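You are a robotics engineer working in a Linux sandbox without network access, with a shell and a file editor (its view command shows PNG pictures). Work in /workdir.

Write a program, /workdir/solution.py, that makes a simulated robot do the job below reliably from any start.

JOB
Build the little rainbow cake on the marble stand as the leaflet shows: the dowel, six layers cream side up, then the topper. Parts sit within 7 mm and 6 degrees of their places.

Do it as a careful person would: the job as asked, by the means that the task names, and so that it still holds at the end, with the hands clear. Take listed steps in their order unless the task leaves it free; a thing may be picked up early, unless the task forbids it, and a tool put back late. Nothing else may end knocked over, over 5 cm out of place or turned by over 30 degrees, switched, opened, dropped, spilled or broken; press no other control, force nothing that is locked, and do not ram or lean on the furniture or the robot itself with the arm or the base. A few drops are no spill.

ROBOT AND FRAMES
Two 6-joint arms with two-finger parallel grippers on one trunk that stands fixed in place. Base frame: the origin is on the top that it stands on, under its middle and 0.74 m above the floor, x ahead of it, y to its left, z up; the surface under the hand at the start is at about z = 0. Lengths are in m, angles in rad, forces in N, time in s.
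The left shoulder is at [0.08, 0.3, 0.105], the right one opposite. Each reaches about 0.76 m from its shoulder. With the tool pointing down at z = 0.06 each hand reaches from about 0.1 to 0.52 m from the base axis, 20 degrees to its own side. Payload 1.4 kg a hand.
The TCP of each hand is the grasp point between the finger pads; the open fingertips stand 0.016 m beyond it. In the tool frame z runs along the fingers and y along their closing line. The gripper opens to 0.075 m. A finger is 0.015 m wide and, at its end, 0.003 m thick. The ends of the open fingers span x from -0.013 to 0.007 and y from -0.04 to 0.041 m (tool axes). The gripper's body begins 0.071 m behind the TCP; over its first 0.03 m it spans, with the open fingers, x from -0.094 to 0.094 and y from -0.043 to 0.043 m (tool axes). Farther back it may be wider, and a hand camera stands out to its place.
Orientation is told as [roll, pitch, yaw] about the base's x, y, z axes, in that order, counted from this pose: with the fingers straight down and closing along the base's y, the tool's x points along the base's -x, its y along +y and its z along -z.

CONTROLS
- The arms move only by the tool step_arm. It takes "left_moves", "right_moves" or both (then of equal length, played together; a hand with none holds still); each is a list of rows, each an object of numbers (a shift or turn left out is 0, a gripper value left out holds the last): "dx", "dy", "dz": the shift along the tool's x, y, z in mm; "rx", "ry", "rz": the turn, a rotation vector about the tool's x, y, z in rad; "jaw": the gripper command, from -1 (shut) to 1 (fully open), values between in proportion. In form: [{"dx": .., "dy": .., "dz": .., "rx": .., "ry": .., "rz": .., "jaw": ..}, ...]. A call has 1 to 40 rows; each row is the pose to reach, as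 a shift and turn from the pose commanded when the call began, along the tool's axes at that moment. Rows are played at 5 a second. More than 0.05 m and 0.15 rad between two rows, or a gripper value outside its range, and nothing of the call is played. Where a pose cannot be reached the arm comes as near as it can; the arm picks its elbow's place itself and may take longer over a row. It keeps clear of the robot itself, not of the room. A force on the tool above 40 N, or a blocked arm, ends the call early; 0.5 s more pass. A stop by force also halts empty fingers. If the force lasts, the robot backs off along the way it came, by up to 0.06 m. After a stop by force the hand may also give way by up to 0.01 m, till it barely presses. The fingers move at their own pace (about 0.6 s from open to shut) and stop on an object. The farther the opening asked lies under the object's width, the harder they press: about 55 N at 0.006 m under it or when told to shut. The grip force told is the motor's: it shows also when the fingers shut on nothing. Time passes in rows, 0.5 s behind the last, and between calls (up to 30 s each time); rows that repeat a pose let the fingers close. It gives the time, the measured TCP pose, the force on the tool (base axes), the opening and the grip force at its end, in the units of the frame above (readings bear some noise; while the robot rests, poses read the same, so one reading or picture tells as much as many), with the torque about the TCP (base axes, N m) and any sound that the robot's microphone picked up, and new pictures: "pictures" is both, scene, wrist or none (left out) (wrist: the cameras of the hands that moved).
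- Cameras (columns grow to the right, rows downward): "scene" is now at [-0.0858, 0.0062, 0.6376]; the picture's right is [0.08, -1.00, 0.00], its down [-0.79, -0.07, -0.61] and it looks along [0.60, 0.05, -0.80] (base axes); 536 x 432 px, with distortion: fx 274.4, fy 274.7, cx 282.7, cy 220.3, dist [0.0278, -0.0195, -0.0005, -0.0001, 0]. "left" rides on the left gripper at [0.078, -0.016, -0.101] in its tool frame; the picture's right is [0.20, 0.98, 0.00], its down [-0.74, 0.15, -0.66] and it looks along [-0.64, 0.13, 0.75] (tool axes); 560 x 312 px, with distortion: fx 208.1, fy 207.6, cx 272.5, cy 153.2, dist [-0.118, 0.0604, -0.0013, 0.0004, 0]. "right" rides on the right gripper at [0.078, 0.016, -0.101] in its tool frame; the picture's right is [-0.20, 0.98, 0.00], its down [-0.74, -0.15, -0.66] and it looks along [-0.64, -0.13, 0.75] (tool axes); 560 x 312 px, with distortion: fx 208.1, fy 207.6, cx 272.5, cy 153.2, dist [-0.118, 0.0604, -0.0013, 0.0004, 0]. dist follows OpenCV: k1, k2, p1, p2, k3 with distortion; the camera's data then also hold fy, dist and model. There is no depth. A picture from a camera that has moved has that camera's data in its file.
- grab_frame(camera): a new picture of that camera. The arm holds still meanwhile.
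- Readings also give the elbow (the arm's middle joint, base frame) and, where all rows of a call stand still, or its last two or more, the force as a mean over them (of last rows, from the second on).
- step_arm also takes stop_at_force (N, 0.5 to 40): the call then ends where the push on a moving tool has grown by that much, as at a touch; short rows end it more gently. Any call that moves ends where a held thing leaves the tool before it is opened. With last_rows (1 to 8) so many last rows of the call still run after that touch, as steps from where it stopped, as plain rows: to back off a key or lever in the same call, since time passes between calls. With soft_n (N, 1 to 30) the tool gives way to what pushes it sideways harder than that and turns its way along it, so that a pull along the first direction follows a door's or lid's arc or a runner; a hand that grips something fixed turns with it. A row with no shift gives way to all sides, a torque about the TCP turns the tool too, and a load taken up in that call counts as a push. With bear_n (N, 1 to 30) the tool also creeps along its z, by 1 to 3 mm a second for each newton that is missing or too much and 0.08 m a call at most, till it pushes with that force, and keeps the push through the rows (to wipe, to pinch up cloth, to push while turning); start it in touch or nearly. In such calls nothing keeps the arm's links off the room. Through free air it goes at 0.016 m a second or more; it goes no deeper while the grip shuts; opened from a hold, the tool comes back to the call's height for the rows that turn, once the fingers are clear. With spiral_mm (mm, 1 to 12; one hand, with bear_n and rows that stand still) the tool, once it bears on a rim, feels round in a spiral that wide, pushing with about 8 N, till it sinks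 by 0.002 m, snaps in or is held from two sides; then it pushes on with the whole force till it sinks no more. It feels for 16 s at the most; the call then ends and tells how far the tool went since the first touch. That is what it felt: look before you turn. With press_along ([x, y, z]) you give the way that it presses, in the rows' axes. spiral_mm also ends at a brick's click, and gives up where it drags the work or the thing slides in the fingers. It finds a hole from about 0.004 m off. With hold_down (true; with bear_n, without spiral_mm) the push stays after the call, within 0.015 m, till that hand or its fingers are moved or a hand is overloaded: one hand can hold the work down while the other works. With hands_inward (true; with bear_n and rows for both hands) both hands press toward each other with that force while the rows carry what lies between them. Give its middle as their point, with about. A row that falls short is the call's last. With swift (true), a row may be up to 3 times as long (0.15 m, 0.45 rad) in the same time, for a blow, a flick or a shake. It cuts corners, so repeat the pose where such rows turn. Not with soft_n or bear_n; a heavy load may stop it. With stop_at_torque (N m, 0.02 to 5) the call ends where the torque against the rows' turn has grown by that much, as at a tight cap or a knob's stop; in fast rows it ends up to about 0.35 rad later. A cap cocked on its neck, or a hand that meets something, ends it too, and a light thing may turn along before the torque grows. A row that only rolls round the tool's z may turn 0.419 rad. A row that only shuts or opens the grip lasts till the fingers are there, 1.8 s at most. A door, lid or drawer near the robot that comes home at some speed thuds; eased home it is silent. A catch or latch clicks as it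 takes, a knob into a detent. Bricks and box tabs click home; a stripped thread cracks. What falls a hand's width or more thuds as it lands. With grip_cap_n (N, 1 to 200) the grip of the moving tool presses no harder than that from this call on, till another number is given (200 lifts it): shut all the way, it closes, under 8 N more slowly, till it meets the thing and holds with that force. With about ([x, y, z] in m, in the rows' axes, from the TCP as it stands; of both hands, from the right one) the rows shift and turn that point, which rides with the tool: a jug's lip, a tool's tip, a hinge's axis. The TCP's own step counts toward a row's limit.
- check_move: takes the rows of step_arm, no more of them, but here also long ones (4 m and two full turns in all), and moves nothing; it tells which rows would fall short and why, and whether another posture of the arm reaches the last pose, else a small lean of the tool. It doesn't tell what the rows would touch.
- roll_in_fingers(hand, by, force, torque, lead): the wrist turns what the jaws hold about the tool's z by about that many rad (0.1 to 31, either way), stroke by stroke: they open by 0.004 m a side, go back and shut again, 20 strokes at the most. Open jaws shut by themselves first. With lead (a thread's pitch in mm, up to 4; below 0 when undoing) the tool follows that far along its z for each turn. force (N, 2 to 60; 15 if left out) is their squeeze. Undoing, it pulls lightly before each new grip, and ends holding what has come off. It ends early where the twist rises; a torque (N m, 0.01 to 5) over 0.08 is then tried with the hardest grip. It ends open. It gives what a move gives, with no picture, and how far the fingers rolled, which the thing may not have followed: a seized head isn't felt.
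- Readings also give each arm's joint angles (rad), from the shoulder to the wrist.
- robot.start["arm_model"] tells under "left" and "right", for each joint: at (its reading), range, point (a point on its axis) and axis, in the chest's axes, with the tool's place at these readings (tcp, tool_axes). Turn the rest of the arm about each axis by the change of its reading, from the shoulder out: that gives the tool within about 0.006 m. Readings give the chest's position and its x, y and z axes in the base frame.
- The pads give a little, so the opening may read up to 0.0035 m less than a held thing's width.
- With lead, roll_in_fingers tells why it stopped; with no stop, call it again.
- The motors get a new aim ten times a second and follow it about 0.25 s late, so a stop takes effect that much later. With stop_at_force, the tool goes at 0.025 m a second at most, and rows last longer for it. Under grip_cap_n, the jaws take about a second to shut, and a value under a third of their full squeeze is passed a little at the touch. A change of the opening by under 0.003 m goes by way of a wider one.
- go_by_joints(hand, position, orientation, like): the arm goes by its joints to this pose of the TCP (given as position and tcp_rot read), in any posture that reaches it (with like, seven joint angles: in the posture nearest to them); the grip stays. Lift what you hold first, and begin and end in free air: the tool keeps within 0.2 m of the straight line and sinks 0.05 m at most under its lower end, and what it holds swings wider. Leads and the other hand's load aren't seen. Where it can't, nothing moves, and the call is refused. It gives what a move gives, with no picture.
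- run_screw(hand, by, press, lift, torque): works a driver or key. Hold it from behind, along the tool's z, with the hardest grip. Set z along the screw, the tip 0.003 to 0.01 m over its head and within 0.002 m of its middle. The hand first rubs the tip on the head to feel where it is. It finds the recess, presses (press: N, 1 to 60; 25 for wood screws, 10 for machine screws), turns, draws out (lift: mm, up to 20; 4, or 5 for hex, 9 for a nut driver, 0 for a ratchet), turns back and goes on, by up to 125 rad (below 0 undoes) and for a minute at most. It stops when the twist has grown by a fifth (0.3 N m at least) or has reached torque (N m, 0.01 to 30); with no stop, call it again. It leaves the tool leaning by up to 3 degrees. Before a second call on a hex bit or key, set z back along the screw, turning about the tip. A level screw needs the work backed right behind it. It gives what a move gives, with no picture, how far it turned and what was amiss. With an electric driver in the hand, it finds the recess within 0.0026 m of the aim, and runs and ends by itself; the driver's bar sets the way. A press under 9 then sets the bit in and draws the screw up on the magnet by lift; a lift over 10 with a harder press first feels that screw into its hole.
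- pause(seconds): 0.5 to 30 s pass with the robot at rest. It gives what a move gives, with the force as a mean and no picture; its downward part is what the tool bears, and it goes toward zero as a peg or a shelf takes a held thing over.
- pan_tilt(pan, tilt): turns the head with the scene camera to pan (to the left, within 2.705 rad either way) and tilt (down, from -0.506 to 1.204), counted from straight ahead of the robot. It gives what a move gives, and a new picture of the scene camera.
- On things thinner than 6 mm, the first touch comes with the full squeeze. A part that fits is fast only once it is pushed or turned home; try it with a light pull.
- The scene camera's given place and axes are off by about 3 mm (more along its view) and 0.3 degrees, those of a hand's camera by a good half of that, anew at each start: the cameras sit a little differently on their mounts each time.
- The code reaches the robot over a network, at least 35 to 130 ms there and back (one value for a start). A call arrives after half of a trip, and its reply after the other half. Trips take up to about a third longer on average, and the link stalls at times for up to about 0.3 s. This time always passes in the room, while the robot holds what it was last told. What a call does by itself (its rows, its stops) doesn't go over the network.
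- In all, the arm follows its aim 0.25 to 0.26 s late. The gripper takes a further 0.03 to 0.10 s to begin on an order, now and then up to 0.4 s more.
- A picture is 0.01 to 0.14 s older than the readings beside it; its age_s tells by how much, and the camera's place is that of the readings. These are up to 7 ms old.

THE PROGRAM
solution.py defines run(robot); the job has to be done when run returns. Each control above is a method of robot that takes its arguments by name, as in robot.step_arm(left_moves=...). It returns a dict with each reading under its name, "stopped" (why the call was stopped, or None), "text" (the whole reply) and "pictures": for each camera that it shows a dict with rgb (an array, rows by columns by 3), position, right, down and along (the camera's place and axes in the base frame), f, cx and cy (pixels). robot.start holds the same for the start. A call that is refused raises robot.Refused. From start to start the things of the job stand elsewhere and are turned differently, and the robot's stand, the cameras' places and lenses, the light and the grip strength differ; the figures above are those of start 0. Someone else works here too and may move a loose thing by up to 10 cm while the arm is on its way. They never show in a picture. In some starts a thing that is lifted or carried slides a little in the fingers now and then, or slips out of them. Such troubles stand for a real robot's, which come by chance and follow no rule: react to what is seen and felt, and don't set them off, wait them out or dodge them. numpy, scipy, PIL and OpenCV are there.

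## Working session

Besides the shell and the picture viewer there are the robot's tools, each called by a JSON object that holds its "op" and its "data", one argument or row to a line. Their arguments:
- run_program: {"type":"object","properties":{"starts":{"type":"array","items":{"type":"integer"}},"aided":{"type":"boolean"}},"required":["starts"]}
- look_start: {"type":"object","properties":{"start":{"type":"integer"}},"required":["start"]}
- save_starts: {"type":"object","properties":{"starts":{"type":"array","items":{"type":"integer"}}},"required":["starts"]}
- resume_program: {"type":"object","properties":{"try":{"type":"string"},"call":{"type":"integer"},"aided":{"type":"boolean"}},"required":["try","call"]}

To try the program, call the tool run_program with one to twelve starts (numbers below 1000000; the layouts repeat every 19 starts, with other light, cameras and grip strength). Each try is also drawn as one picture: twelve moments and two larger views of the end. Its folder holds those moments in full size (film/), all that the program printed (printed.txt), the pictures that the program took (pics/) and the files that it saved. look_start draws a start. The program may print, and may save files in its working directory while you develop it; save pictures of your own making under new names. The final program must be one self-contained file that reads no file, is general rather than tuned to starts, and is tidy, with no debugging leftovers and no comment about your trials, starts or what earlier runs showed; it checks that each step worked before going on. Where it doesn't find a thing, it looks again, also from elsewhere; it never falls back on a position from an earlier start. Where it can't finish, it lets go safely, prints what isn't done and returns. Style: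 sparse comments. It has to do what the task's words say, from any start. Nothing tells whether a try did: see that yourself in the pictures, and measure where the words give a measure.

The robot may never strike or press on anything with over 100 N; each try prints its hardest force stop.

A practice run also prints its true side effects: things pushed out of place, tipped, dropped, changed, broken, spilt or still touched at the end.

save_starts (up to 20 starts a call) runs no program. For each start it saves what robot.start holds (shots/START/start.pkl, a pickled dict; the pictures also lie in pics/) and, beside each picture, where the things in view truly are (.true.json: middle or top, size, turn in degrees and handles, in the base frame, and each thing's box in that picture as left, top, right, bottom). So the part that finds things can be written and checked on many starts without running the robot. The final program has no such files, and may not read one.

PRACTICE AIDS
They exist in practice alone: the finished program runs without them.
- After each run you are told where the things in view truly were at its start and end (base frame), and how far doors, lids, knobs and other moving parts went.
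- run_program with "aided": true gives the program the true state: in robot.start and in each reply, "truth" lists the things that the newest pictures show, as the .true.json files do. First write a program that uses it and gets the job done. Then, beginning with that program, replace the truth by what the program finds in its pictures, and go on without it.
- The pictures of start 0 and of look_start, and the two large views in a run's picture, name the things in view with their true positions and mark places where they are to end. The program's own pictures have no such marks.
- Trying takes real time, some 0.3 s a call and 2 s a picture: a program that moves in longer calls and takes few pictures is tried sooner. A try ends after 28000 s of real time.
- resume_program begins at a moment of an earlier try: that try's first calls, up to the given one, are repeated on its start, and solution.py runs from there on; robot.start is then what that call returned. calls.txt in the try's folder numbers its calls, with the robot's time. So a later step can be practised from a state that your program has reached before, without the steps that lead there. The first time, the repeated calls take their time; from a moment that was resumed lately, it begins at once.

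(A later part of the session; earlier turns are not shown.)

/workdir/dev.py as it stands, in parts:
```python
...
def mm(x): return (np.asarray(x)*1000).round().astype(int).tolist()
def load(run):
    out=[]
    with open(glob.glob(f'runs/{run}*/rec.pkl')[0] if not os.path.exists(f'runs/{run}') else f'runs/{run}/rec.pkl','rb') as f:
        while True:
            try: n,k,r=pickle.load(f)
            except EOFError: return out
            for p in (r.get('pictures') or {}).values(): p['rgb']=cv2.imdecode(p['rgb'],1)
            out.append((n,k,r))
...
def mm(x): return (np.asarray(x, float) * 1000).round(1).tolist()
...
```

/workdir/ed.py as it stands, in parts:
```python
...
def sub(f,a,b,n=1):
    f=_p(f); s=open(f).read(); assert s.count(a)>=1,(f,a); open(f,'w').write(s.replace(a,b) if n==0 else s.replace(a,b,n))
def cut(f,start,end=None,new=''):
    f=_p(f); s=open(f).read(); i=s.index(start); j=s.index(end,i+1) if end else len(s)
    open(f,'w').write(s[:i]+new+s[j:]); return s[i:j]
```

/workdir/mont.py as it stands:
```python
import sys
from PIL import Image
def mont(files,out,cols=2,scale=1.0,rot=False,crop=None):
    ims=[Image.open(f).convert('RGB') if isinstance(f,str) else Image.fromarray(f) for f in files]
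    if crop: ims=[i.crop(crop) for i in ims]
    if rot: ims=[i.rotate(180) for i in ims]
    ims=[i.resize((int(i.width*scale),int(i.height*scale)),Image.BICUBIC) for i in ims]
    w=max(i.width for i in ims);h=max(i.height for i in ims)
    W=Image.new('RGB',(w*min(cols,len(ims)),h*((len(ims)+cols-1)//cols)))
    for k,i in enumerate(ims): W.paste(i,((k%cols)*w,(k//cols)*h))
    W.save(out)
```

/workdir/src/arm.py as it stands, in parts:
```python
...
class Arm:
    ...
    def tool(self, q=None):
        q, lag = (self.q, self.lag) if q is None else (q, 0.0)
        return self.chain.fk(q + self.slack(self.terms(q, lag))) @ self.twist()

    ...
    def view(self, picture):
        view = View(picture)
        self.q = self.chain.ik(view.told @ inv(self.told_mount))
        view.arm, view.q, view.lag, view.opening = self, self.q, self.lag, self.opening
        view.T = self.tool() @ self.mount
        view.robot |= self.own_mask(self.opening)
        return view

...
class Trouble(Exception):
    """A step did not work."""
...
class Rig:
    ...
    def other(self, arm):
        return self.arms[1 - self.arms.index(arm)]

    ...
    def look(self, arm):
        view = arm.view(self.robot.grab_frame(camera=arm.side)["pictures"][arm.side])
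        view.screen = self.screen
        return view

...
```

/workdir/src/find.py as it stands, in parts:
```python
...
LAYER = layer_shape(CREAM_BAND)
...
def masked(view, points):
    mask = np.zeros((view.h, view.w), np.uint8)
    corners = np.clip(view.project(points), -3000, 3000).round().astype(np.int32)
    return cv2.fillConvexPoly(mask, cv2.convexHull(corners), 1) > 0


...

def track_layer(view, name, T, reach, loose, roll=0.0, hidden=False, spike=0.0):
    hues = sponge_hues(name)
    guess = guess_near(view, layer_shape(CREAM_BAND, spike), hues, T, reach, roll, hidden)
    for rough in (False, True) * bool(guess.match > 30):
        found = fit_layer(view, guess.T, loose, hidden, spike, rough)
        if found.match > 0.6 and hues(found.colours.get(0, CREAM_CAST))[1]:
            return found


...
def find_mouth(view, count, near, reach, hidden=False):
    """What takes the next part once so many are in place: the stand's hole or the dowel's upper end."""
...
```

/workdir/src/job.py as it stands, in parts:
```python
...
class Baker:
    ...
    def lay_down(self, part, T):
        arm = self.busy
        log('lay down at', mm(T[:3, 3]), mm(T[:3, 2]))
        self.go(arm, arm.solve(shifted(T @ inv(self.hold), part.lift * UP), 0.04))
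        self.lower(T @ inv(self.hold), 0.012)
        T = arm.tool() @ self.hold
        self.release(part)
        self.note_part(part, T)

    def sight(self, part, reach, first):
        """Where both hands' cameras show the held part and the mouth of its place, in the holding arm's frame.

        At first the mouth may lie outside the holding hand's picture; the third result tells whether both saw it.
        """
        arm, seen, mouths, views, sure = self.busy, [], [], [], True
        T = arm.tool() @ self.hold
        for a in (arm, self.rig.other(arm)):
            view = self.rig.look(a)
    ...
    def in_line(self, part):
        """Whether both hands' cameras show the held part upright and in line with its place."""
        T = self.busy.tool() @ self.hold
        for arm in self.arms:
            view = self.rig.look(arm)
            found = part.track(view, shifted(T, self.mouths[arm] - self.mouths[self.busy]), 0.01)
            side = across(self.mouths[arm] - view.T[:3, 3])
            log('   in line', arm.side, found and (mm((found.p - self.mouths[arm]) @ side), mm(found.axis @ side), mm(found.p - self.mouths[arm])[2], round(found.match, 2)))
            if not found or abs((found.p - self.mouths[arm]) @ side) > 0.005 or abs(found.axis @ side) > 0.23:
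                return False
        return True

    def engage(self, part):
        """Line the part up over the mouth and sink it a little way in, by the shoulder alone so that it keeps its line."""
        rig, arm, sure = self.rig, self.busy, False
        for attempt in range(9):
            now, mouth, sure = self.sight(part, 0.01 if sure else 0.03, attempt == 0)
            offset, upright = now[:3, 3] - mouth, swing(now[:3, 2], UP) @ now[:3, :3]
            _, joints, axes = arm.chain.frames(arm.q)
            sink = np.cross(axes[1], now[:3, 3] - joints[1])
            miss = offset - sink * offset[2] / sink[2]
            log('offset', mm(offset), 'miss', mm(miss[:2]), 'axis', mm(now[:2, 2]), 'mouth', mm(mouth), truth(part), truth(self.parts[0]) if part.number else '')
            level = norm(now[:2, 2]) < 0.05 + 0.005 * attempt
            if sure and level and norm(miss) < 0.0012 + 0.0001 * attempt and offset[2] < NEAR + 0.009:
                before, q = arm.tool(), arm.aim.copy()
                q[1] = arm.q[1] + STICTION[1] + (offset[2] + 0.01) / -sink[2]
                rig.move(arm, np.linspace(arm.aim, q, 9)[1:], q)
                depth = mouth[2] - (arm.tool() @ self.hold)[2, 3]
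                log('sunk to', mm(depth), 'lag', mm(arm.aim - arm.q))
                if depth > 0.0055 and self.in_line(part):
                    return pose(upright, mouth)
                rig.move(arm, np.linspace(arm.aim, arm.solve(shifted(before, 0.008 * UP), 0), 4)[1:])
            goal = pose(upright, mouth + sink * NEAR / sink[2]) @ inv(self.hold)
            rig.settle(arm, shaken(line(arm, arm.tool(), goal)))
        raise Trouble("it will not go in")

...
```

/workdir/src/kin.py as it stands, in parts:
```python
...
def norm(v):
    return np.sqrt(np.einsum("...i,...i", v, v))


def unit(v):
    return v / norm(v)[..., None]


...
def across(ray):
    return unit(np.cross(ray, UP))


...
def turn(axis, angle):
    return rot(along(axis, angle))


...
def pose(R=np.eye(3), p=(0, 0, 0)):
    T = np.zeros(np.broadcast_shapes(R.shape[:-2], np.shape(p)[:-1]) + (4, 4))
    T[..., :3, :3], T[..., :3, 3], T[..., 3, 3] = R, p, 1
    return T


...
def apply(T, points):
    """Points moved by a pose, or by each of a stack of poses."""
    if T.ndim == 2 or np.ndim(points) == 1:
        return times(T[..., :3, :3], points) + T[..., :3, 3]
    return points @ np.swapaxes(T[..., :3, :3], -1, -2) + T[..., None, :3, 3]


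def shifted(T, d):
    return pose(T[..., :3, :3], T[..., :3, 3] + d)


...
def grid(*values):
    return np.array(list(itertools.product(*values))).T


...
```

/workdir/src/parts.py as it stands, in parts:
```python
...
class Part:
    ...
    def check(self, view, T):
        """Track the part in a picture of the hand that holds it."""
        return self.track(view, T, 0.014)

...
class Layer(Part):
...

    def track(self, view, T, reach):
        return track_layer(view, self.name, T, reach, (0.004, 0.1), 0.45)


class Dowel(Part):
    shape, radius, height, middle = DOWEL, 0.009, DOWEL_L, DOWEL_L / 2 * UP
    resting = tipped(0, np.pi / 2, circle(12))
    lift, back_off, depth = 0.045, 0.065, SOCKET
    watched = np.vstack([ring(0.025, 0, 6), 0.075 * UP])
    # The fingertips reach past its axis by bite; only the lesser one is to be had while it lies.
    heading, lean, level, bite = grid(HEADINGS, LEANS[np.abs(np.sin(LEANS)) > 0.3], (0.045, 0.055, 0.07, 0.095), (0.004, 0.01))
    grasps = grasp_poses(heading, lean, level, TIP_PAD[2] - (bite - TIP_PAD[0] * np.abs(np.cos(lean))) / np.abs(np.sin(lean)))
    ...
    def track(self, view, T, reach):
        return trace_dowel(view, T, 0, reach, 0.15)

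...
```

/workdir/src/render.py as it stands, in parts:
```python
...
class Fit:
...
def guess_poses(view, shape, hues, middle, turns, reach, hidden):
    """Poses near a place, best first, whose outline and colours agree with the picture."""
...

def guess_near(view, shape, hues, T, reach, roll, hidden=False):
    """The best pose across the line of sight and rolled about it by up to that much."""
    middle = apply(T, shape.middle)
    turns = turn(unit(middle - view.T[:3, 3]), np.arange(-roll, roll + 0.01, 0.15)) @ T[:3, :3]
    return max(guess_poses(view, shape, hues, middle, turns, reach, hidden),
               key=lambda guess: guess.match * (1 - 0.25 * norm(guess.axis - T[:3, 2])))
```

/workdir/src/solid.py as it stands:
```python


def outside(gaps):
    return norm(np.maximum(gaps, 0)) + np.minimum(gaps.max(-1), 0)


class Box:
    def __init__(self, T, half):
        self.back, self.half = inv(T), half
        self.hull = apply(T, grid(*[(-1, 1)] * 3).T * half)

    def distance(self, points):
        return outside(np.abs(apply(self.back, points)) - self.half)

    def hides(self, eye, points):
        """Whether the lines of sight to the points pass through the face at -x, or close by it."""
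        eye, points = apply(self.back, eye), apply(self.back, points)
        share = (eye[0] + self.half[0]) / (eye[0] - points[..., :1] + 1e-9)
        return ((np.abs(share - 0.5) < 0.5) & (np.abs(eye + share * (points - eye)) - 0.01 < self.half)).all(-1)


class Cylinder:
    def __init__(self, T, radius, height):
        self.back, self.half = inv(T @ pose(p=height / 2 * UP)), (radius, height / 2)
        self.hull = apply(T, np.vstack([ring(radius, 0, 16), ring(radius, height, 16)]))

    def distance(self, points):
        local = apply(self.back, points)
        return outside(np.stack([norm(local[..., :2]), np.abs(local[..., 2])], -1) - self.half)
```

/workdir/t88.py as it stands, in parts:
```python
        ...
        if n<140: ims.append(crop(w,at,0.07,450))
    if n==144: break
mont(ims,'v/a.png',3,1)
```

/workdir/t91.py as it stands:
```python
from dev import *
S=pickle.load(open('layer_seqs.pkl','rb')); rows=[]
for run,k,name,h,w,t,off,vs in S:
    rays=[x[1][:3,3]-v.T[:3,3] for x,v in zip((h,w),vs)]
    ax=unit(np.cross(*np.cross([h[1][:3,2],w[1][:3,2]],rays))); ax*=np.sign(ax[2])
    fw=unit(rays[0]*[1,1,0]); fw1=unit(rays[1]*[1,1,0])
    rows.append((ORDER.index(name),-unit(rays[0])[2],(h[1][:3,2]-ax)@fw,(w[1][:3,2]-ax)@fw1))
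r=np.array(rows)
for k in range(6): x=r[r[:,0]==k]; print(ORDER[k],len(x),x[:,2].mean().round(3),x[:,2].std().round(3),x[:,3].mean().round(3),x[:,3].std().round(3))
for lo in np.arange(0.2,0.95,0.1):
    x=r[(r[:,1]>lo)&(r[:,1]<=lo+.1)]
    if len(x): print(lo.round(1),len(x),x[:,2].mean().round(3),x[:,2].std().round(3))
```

```bash
cd /workdir && python3 t91.py && cat src/topper.py && cat ed.py dev.py build.sh lg.sh
```

```text
purple 94 -0.035 0.036 -0.013 0.035
blue 81 -0.048 0.025 -0.026 0.022
green 78 -0.05 0.025 -0.017 0.021
yellow 85 -0.061 0.015 -0.036 0.024
orange 57 -0.056 0.017 -0.032 0.017
red 70 -0.062 0.02 -0.023 0.02
0.2 3 -0.029 0.03
0.3 99 -0.055 0.021
0.4 204 -0.049 0.026
0.5 139 -0.053 0.029
0.6 14 -0.052 0.016


PIN_L, CLOUD_Z, CLOUD_R, ARCH_Z, ARCH_R, ARCH_T, TOPPER_H = 0.0225, 0.03, 0.0245, 0.0395, 0.0218, 0.0056, 0.061
BANDS = np.linspace(0.0043, ARCH_R, 7)
ARCH = Lathe([*((r, -ARCH_T / 2) for r in BANDS), *((r, ARCH_T / 2) for r in BANDS[::-1]), (BANDS[0], -ARCH_T / 2)],
             [3, 4, 5, 6, 7, 8, 8, 8, 7, 6, 5, 4, 3, 3], pose(turn(AHEAD, np.pi / 2), ARCH_Z * UP), -0.012)
CLOUD = Lathe([(0, PIN_L), (0.0235, PIN_L), (CLOUD_R, 0.0265), (0.0234, 0.0303), (0.021, 0.033), (0.0146, 0.0384), (0, 0.0404)],
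              [1, 0, 0, 0, 0, 0])
TOPPER = Shape([ARCH, CLOUD, Lathe([(0, 0), (0.0017, 0.003), (0.0017, PIN_L)], [2, 2])],
               [(0.0003, 0), (0.024, PIN_L), (CLOUD_R, 0.03)], 0.036 * UP, ((0, 1), (8,), (3, 4, 5), (6, 7)))
TOPPER.hull = np.vstack([TOPPER.hull] + [apply(ARCH.frame, ring(ARCH_R, side * ARCH_T / 2, 20)[:11]) for side in (1, -1)])
ON_PIN, ON_ARCH = np.radians(44), np.radians(124)


RESTING = np.vstack([tipped(*grid([0], [0], circle(12, np.pi))), tipped(*grid(circle(10), [ON_PIN / 2], circle(6, np.pi))),
                     tipped(*grid(circle(18), [ON_PIN], circle(6, np.pi))), tipped(*grid(circle(24), [ON_ARCH], [np.pi / 2]))])


def rainbow_hues(rgb):
    """How plain, how red and how green or blue each pixel is."""
    red, green, blue = np.moveaxis(np.log(rgb + 10), -1, 0)
    return np.clip([plainness(rgb), (red - 1.4 * green + 0.4 * blue - 0.2) / 0.35,
                    (np.maximum(green, blue) - red - 0.08) / 0.2], 0, 1)


def guess_topper(view, middle, reach, hidden, turns=RESTING):
    return guess_poses(view, TOPPER, rainbow_hues, middle, turns, reach, hidden)


def find_cloth(view, hidden):
    """A solid round the widest cluster of red stripes."""
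    plan = Plan(view, 0.02, hidden)
    red = (rainbow_hues(plan.rgb)[1] > 0.4) & plan.seen
    labels = ndimage.label(ndimage.distance_transform_edt(~red) * plan.CELL < 0.022)[0] * red
    sizes = np.bincount(labels[red], minlength=1)
    if sizes.max() * plan.CELL ** 2 > 0.0015:
        middle, size, angle = cv2.minAreaRect(plan.points[labels == sizes.argmax(), :2].astype(np.float32))
        if max(size) > 0.09:
            return Box(pose(turn(UP, np.radians(angle)), (*middle, 0.03)), np.r_[np.divide(size, 2), 0.03])


def topper_spots(view, hidden):
    """Small things on the table with edges all round, most likely first."""
    free = ~(view.robot | hidden)
    whole, a, b = (blur(x * free, 4) for x in edge_tensor(np.log(blur(view.rgb, 0.7) + 25), 0.08))
    plan = Plan(view, 0.03)
    roundness = sample(view, plan.points, whole - 0.8 * np.hypot(a, b) + blur(rainbow_hues(view.rgb)[1] * free, 4))
    lone = roundness - plan.at(roundness, ring(0.06, 0, 16)).mean(0)
    return [p for p, _ in plan.peaks(lone * (plan.points[..., 0] > 0.1), 0.03)[:8]]


def find_topper(view, room, hidden):
    spots = sorted(topper_spots(view, hidden), key=lambda p: -guess_topper(view, p, 0.024, hidden, RESTING[::5])[0].match)
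    best = best_of([guess_topper(view, p, 0.024, hidden)[0] for p in spots[:4]], 90)
    log('topper guess', best and (mm(best.p), round(best.match)))
    return best and room.rested(view, TOPPER, best)


def follow_pin(view, T):
    """Swing the topper about its cloud onto the brown line that runs out from under it, and end the pin there."""
    middle, side = apply(T, CLOUD_Z * UP), unit(np.cross(T[:3, 2], T[:3, 3] - view.T[:3, 3]))
    swings, lengths = np.arange(-0.3, 0.3, 0.01), np.arange(0.006, CLOUD_Z + 0.005, 0.0005)
    axes = unit(T[:3, 2] + along(side, swings))
    points = middle - axes[:, None] * lengths[:, None]
    brown = blur(np.log(view.rgb + 10) @ np.float32([0, 1, -1.6]), 0.6)
    own, left, right = (sample(view, points + k * 0.0032 * side, brown) for k in (0, 1, -1))
    eye = apply(inv(T), view.T[:3, 3])
    behind = np.isin(TOPPER.cast(eye, apply(inv(T), points).reshape(-1, 3) - eye)[2], (0, 1)).reshape(own.shape)
    free = ~behind & (sample(view, points, view.robot * 1.0) < 0.5)
    scores = np.cumsum((np.tanh(3 * np.maximum(own - np.maximum(left, right), 0)) - 0.3) * free, 1)
    scores -= 30 * swings[:, None] ** 2 + ((lengths - CLOUD_Z) / 0.004) ** 2
    i, j = np.unravel_index(scores.argmax(), scores.shape)
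    log('   pin', round(scores[i, j], 1), round(swings[i], 2), mm(lengths[j] - CLOUD_Z), free[i, :j].sum() / 2)
    return pose(swing(T[:3, 2], axes[i]) @ T[:3, :3], points[i, j]) if scores[i, j] > 8.5 else None


def track_topper(view, T, reach):
    """One picture doesn't tell how the topper leans toward the camera: that is left as it is."""
    side = unit(np.cross(T[:3, 2], T[:3, 3] - view.T[:3, 3]))
    guess = guess_near(view, TOPPER, rainbow_hues, T, reach, 0.75)
    found = fit(view, TOPPER, guess.T, (1,), (0.003, 0.06), locked=side)
    log('      topper', round(guess.match), mm(guess.axis - T[:3, 2]), round(found.match, 2))
    if found.match < (0.45 if guess.match > 40 else 0.82):
        return None
    pinned, spine = follow_pin(view, found.T), along(UP, [CLOUD_Z, TOPPER_H])
    unmoved = norm(view.project(apply(found.T, spine)) - view.project(apply(T, spine))).max() < 4
    return Fit(pinned if pinned is not None else T if unmoved else found.T, found.match)
def _p(f): return f if '.' in f else f'src/{f}.py'
def sub(f,a,b,n=1):
    f=_p(f); s=open(f).read(); assert s.count(a)>=1,(f,a); open(f,'w').write(s.replace(a,b) if n==0 else s.replace(a,b,n))
def cut(f,start,end=None,new=''):
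    f=_p(f); s=open(f).read(); i=s.index(start); j=s.index(end,i+1) if end else len(s)
    open(f,'w').write(s[:i]+new+s[j:]); return s[i:j]
import os; os.environ["OMP_NUM_THREADS"]=os.environ["OPENBLAS_NUM_THREADS"]="1"; import cv2; cv2.setNumThreads(1)
import pickle,glob,json,sys,time,os
from mont import mont
for f in ['kin','solid','cam']+[x for x in ['render','find','topper','arm','room','parts','plan','job'] if os.path.exists(f'src/{x}.py')]: exec(compile(open(f'src/{f}.py').read(),f'src/{f}.py','exec'))
np.set_printoptions(precision=4,suppress=True,linewidth=200)
def crop(v,p,r=0.05,size=300,img=None):
    uv=v.project(np.array(p)); k=r*v.f[0]/np.linalg.norm(v.T[:3,3]-p); s=size/(2*k)
    M=np.array([[-s,0,size/2+s*uv[0]],[0,-s,size/2+s*uv[1]]]) if v.w==560 else np.array([[s,0,size/2-s*uv[0]],[0,s,size/2-s*uv[1]]])
    return cv2.warpAffine(np.clip(v.rgb if img is None else img,0,255).astype(np.uint8),M,(size,size),flags=cv2.INTER_CUBIC)
def shot(s):
    d=pickle.load(open(f'shots/{s}/start.pkl','rb')); T={}
    for c in ['scene','left','right']:
        for t in json.load(open(f'shots/{s}/pics/000_{c}.true.json'))['things']: T[t['name']]=t
    return d,T
def mm(x): return (np.asarray(x)*1000).round().astype(int).tolist()
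def load(run):
    out=[]
    with open(glob.glob(f'runs/{run}*/rec.pkl')[0] if not os.path.exists(f'runs/{run}') else f'runs/{run}/rec.pkl','rb') as f:
        while True:
            try: n,k,r=pickle.load(f)
            except EOFError: return out
            for p in (r.get('pictures') or {}).values(): p['rgb']=cv2.imdecode(p['rgb'],1)
            out.append((n,k,r))
class Replay:
    """Feeds recorded replies back, in order."""
    class Refused(Exception): pass
    class End(BaseException): pass
    def __init__(s,run,upto=10**9):
        s.R=load(run); s.start=s.R[0][2]; s.n=0; s.truth={t['name']:t for t in s.start.get('truth') or []}; s.upto=upto; s.t=0
        globals()['_REC']=s
    def __getattr__(s,name):
        def call(**k):
            if s.n+1>=len(s.R) or s.n>=s.upto or s.R[s.n+1][0]!=name: raise s.End(f'{s.n} {name}')
            s.n+=1; r=s.R[s.n][2]; s.t=r.get('t',s.t)
            for t in r.get('truth') or []: s.truth[t['name']]=t
            if 'refused' in r: raise s.Refused(r['refused'])
            return r
        return call
def log(*a): print('[%d]'%_REC.n,*a)
def truth(part):
    t = _REC.truth.get({'dowel': 'cake dowel', 'topper': 'rainbow topper'}.get(part.name, part.name + ' sponge layer'))
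    return ('TRUE', [round(x * 1000) for x in t['centre']], t.get('tilt'), t.get('yaw')) if t else ''
def mm(x): return (np.asarray(x, float) * 1000).round(1).tolist()
def outline(v,shape,T,r=0.07,size=380,at=None,col=(255,0,0)):
    p=apply(T,shape.hull).mean(0) if at is None else at
    im=crop(v,p,r,size); uv=v.project(p); s=size/(2*r*v.f[0]/np.linalg.norm(v.T[:3,3]-p))*(-1 if v.w==560 else 1)
    g=np.stack(np.meshgrid(np.arange(size),np.arange(size)),-1); C=inv(T)@v.T
    d,n,k=shape.cast(C[:3,3],v.rays((g-size/2)/s+uv).reshape(-1,3)@C[:3,:3].T)
    m=(k>=0).reshape(size,size).astype(np.uint8); e=(m-cv2.erode(m,np.ones((3,3))))>0
    e&=((g.sum(-1)//4)%2==0); im[e]=col
    return im
class _REC: n=0; truth={}
COL=np.array([[235,235,235],[190,190,190],[120,80,40],[120,40,160],[30,70,200],[30,150,50],[230,210,20],[240,130,20],[210,30,30]],np.uint8)
def drawing(v,shape,T,r=0.05,size=200):
    p=apply(T,shape.middle)
    im=crop(v,p,r,size); uv=v.project(p); s=size/(2*r*v.f[0]/np.linalg.norm(v.T[:3,3]-p))*(-1 if v.w==560 else 1)
    g=np.stack(np.meshgrid(np.arange(size),np.arange(size)),-1); C=inv(T)@v.T
    d,n,k=shape.cast(C[:3,3],v.rays((g-size/2)/s+uv).reshape(-1,3)@C[:3,:3].T); k=k.reshape(size,size)
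    b=im.copy(); b[k>=0]=COL[k[k>=0]]
    return np.hstack([im,b])
def checkpoint(b): pass
def trouble_hook(b): pass
def state(run,k=-1):
    import types
    m=sys.modules['sol']=types.ModuleType('sol'); m.__dict__.update(globals())
    f=sorted(glob.glob(f'runs/{run}*/state_*.pkl') or glob.glob(f'old_states/{run}*/state_*.pkl'),key=lambda f:float(f.split('state_')[1][:-4]))[k]
    return pickle.load(open(f,'rb'))[0]
def views_of(run,k=0,st=None):
    b=state(st or run,k); R=load(run); out={}
    for n,(name,kw,r) in enumerate(R):
        if 'left_position' in r:
            for a in b.arms: a.aim=None; a.read(r)
        if name=='grab_frame':
            a=b.arms[kw['camera']=='right']; out[n]=a.view(r['pictures'][a.side])
    return b,out
def scenes(runs=None):
    """(label, picture, truth by name) of all overlook pictures in runs."""
    import os
    cache=pickle.load(open('scenes.pkl','rb')) if os.path.exists('scenes.pkl') else {}
    for d in sorted(glob.glob('runs/*/rec.pkl')):
        run=d.split('/')[1]
        if run in cache: continue
        T={}; cache[run]=[]
        try: R=load(run)
        except Exception: continue
        for n,(name,k,r) in enumerate(R):
            for t in r.get('truth') or []: T[t['name']]=t
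            if name=='pan_tilt': cache[run].append((f'{run}:{n}',r['pictures']['scene'],dict(T)))
        pickle.dump(cache,open('scenes.pkl','wb'))
    return [x for run,v in cache.items() for x in v if runs is None or any(r in run for r in runs)]
#!/bin/bash
cd /workdir/src; cat kin.py solid.py cam.py render.py find.py $(ls topper.py 2>/dev/null) arm.py room.py parts.py plan.py job.py rec.py $@ > ../solution.py; cd ..; python3 -m py_compile solution.py
#!/bin/bash
sed 's/np\.[a-z]*[0-9]*//g; s/array//g; s/, /,/g' runs/$1*/log.txt | cut -c1-${2:-210}
```

```bash
cd /workdir && rm -rf src_bak7 && cp -r src src_bak7 && python3 - <<'E'
from ed import *
cut('render','def guess_near',None,'''def guess_near(view, shape, hues, T, reach, roll=0.0, nod=0.0, hidden=False):
    """The best pose across the line of sight, rolled about it and nodded toward it by up to that much."""
    middle = apply(T, shape.middle)
    ray = unit(middle - view.T[:3, 3])
    rolls, nods = grid(*(np.arange(-most, most + 0.01, 0.15) for most in (roll, nod)))
    guesses = guess_poses(view, shape, hues, middle, turn(ray, rolls) @ turn(across(ray), nods) @ T[:3, :3], reach, hidden)
    return max(guesses, key=lambda guess: guess.match * (1 - 0.25 * norm(guess.axis - T[:3, 2])))
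''')
sub('find','def track_layer(view, name, T, reach, loose, roll=0.0, hidden=False, spike=0.0):','def track_layer(view, name, T, reach, loose, nod=0.0, hidden=False, spike=0.0):')
sub('find','hues, T, reach, roll, hidden)','hues, T, reach, 0, nod, hidden)')
E
cat > t93.py <<'E'
from dev import *
import collections
def log(*a): pass
S=pickle.load(open('layer_seqs.pkl','rb')); part=int(sys.argv[1])
G=collections.defaultdict(list); conv=[]; rolls=[]
for i,(run,k,name,h,w,t,off,vs) in enumerate(S):
    for v in vs: v.rgb=v.rgb.astype(np.float32)
    v0,v1=vs; s0=across(h[1][:3,3]-v0.T[:3,3]); s1=across(w[1][:3,3]-v1.T[:3,3])
    R=turn(s0,-0.052)@h[1][:3,:3]
    if part==0:
        T=pose(R,w[1][:3,3]+np.random.default_rng(i).normal(0,.0015,3))
        fs=[track_layer(v1,name,T,0.014,l) for l in ((0.004,0.1),(0.004,0.003),(0.0015,0.003),(0.0007,0.003))]
        if all(fs): G[run,k].append([(x.p-h[1][:3,3])@s1 for x in fs]+[(x.axis-T[:3,2])@s1 for x in fs]+[x.match for x in fs])
        else: print('lost',run,w[0],[bool(x) for x in fs])
    elif i%5==0:
        row=[]
        for d in (-0.6,-0.35,-0.15,0,0.15,0.35,0.6):
            mid=apply(h[1],LAYER.middle); Rd=turn(s0,d)@R
            f=track_layer(v0,name,pose(Rd,mid-Rd@LAYER.middle),0.014,(0.004,0.1),0.6)
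            row.append(np.nan if not f else norm(f.axis-h[1][:3,2]))
        conv.append(row)
    S[i]=None
if part==0:
    d=np.vstack([np.array(x)[:,:4]-np.mean(x,0)[:4] for x in G.values() if len(x)>1]); print('pos noise',d.std(0)*1e3,np.abs(d).max(0)*1e3)
    A=np.vstack(list(G.values())); print('diff',np.std(A[:,:4]-A[:,:1],0)*1e3,np.abs(A[:,:4]-A[:,:1]).max(0)*1e3,'tilt',A[:,4:8].std(0),np.abs(A[:,4:8]).max(0),'match',A[:,8:].mean(0),A[:,8:].min(0))
else:
    c=np.array(conv); print('lost',np.isnan(c).mean(0),'wrong',(c>0.06).mean(0),np.nanmedian(c,0))
E
(time python3 t93.py 0) 2>&1 | tail -12 & (time python3 t93.py 1) 2>&1 | tail -6; wait
```

```text
lost [0. 0. 0. 0. 0. 0. 0.] wrong [0.     0.0108 0.     0.     0.0108 0.     0.0108] [0.0036 0.0035 0.0036 0.0036 0.0035 0.0034 0.0036]

real	1m54.907s
user	1m49.890s
sys	0m2.207s
pos noise [0.5783 0.5059 0.5051 0.4997] [2.4468 2.2462 2.2703 2.2476]
diff [0.     0.3848 0.3707 0.3688] [0.     1.9497 2.0742 2.3025] tilt [0.0248 0.0102 0.0102 0.0101] [0.1398 0.043  0.0409 0.041 ] match [0.8846 0.8736 0.8737 0.8738] [0.7159 0.7111 0.7123 0.7115]

real	1m55.212s
user	1m51.886s
sys	0m1.380s
```

```bash
cd /workdir && python3 - <<'E'
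from ed import *
sub('parts','''    def track(self, view, T, reach):
        return track_layer(view, self.name, T, reach, (0.004, 0.1), 0.45)
''','''    def track(self, view, T, reach):
        return track_layer(view, self.name, T, reach, (0.0015, 0.003))

    def near(self, view, T):
        return track_layer(view, self.name, T, 0.008, (0.004, 0.1))

    def check(self, view, T):
        found = track_layer(view, self.name, T, 0.014, (0.004, 0.1), 0.6)
        # The cream makes a layer seem tipped a little toward the camera.
        return found and Fit(pose(turn(across(found.p - view.T[:3, 3]), -0.052) @ found.T[:3, :3], found.p), found.match)
''')
E
grep -n "def across" -A4 src/*.py; grep -n "\.track(\|\.check(\|\.spot(" src/*.py
```

```text
src/kin.py:27:def across(ray):
src/kin.py-28-    return unit(np.cross(ray, UP))
src/kin.py-29-
src/kin.py-30-
src/kin.py-31-def rot(v):
src/job.py:168:        found = Fit(view.T @ inv(before) @ layers[part.name].T) if part.name in layers else part.spot(view, part.T)
src/job.py:185:            found = dowel.spot(view, dowel.T)
src/job.py:225:            found = part.spot(view, part.T) if part.number == 0 else part.track(view, part.T, 0.008)
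src/job.py:293:            found = part.check(view, T) if a is arm else part.track(view, shifted(T, self.mouths[a] - self.mouths[arm]), reach + 0.004)
src/job.py:328:            found = part.track(view, shifted(T, self.mouths[arm] - self.mouths[self.busy]), 0.01)
src/parts.py:43:        return self.track(view, T, 0.014)
src/parts.py:73:        found = find_layers(view, room).get(self.name) or best_of(self.spot(view, pose(p=p - self.middle)) for p, _ in spots[:3])
```

```bash
cd /workdir && python3 - <<'E'
from ed import *
sub('parts','''    def near(self, view, T):
        return track_layer(view, self.name, T, 0.008, (0.004, 0.1))

''','')
sub('parts','"""Track the part in a picture of the hand that holds it."""','"""Track the part in a picture of the hand whose fingers are round it."""')
sub('job','else part.track(view, part.T, 0.008)','else part.check(view, part.T)')
sub('job','''    def sight(self, part, reach, first):''','''    def follow(self, part, reach):
        """A picture of the holding hand and then one of the other, each with the held part as found in it."""
        arm, watcher = self.busy, self.rig.other(self.busy)
        view = self.rig.look(arm)
        found = part.check(view, arm.tool() @ self.hold)
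        yield view, found
        view = self.rig.look(watcher)
        yield view, part.track(view, shifted(found.T, self.mouths[watcher] - self.mouths[arm]), reach)

    def sight(self, part, reach, first):''')
sub('job','''        T = arm.tool() @ self.hold
        for a in (arm, self.rig.other(arm)):
            view = self.rig.look(a)
            found = part.check(view, T) if a is arm else part.track(view, shifted(T, self.mouths[a] - self.mouths[arm]), reach + 0.004)
            if not found:
                raise Trouble(f"the {a.side} hand does not see it in the fingers")
            T, hull = found.T, apply(found.T, part.shape.hull)
            mouth = find_mouth(view, part.number, self.mouths[a], reach, ndimage.binary_dilation(masked(view, hull), iterations=3))
''','''        for view, found in self.follow(part, reach + 0.004):
            a = view.arm
            if not found:
                raise Trouble(f"the {a.side} hand does not see it in the fingers")
            hidden = ndimage.binary_dilation(masked(view, apply(found.T, part.shape.hull)), iterations=3)
            mouth = find_mouth(view, part.number, self.mouths[a], reach, hidden)
''')
cut('job','''        T = self.busy.tool() @ self.hold
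        for arm in self.arms:''','''    def engage''','''        for view, found in self.follow(part, 0.01):
            mouth = self.mouths[view.arm]
            side = across(mouth - view.T[:3, 3])
            log('   in line', view.arm.side, found and (mm((found.p - mouth) @ side), mm(found.axis @ side), mm(found.p - mouth)[2], round(found.match, 2)))
            if not found or abs((found.p - mouth) @ side) > 0.005 or abs(found.axis @ side) > 0.23:
                return False
        return True

''')
E
sed -i 's/track_layer(w,.green.,f.T,0.02,(0.004,0.1),0.45)/Layer("green",3).track(w,f.T,0.02)/; s/f=track_layer(v,.green.,f.T,0.02,(0.004,0.1),0.45)$/f=Layer("green",3).check(v,f.T)/; s/if n==144: break//' t88.py && python3 t88.py; ./build.sh
```

```text
134 [1130.  218. 1409.  979. 1532.   28.] hold [8.6, 3.1] watch [-4.7, -0.7] 0.89 tilt [3.1, -2.4] pos [207.2, 208.7, 210.0] [-165.7, -166.3] z [150.1, 153.3]
137 [1136.  160. 1508.  876. 1550.   27.] hold [-32.7, 49.0] watch [-43.8, 44.8] 0.89 tilt [-58.7, -62.4] pos [208.1, 209.9, 207.9] [-165.2, -164.4] z [148.5, 149.1]
140 [1137.  205. 1442.  953. 1549.   29.] hold [-8.7, 3.8] watch [-19.4, 12.0] 0.86 tilt [-8.5, -21.6] pos [206.3, 208.8, 209.7] [-164.5, -164.5] z [146.7, 150.5]
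144 [1129.  270. 1328. 1064. 1533.   26.] hold [28.8, -50.0] watch [22.5, -64.3] 0.9 tilt [56.8, 63.6] pos [206.5, 207.4, 211.6] [-166.0, -164.6] z [150.0, 154.7]
147 [1137.  180. 1489.  901. 1548.   26.] hold [-21.8, 26.5] watch [-30.6, 23.0] 0.89 tilt [-34.3, -37.2] pos [207.1, 209.4, 208.6] [-165.1, -164.4] z [144.7, 147.3]
151 [1137.  189. 1448.  944. 1546.   29.] hold [-13.8, 19.8] watch [-24.0, 12.6] 0.89 tilt [-24.1, -25.1] pos [206.8, 208.2, 209.8] [-164.5, -164.7] z [151.6, 154.4]
154 [1138.  168. 1502.  887. 1554.   25.] hold [-31.5, 35.1] watch [-41.1, 37.5] 0.89 tilt [-47.2, -55.1] pos [207.0, 209.5, 208.5] [-165.1, -164.1] z [146.2, 147.8]
157 [1133.  223. 1396.  997. 1540.   25.] hold [4.5, -5.8] watch [-5.7, -13.5] 0.9 tilt [7.4, 6.7] pos [206.7, 208.3, 210.8] [-165.8, -165.9] z [151.4, 154.4]
161 [1134.  179. 1480.  910. 1550.   20.] hold [-26.6, 27.6] watch [-38.2, 29.6] 0.88 tilt [-38.2, -47.0] pos [206.7, 209.9, 208.7] [-166.6, -164.6] z [147.7, 149.4]
175 [1138.  281. 1300. 1083. 1542.   29.] hold [25.2, -52.8] watch [21.2, -63.8] 0.89 tilt [56.6, 62.4] pos [207.1, 208.9, 211.7] [-163.2, -164.1] z [153.2, 157.6]
178 [1139.  170. 1498.  893. 1555.   24.] hold [-31.2, 33.0] watch [-36.5, 32.9] 0.88 tilt [-45.3, -48.6] pos [206.7, 210.6, 209.6] [-165.1, -164.9] z [146.6, 149.7]
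181 [1132.  194. 1443.  954. 1546.   25.] hold [-12.0, 12.5] watch [-21.8, 0.2] 0.89 tilt [-17.3, -14.2] pos [206.9, 208.8, 210.9] [-166.4, -163.8] z [150.8, 153.9]
185 [1137.  161. 1506.  885. 1550.   28.] hold [-29.1, 42.3] watch [-41.8, 50.9] 0.87 tilt [-51.2, -65.9] pos [207.3, 210.2, 209.4] [-164.9, -164.7] z [148.0, 149.5]
188 [1129.  303. 1282. 1102. 1535.   28.] hold [38.5, -69.5] watch [32.9, -77.8] 0.86 tilt [78.1, 80.8] pos [206.5, 209.5, 210.2] [-165.0, -164.1] z [149.8, 154.0]
```

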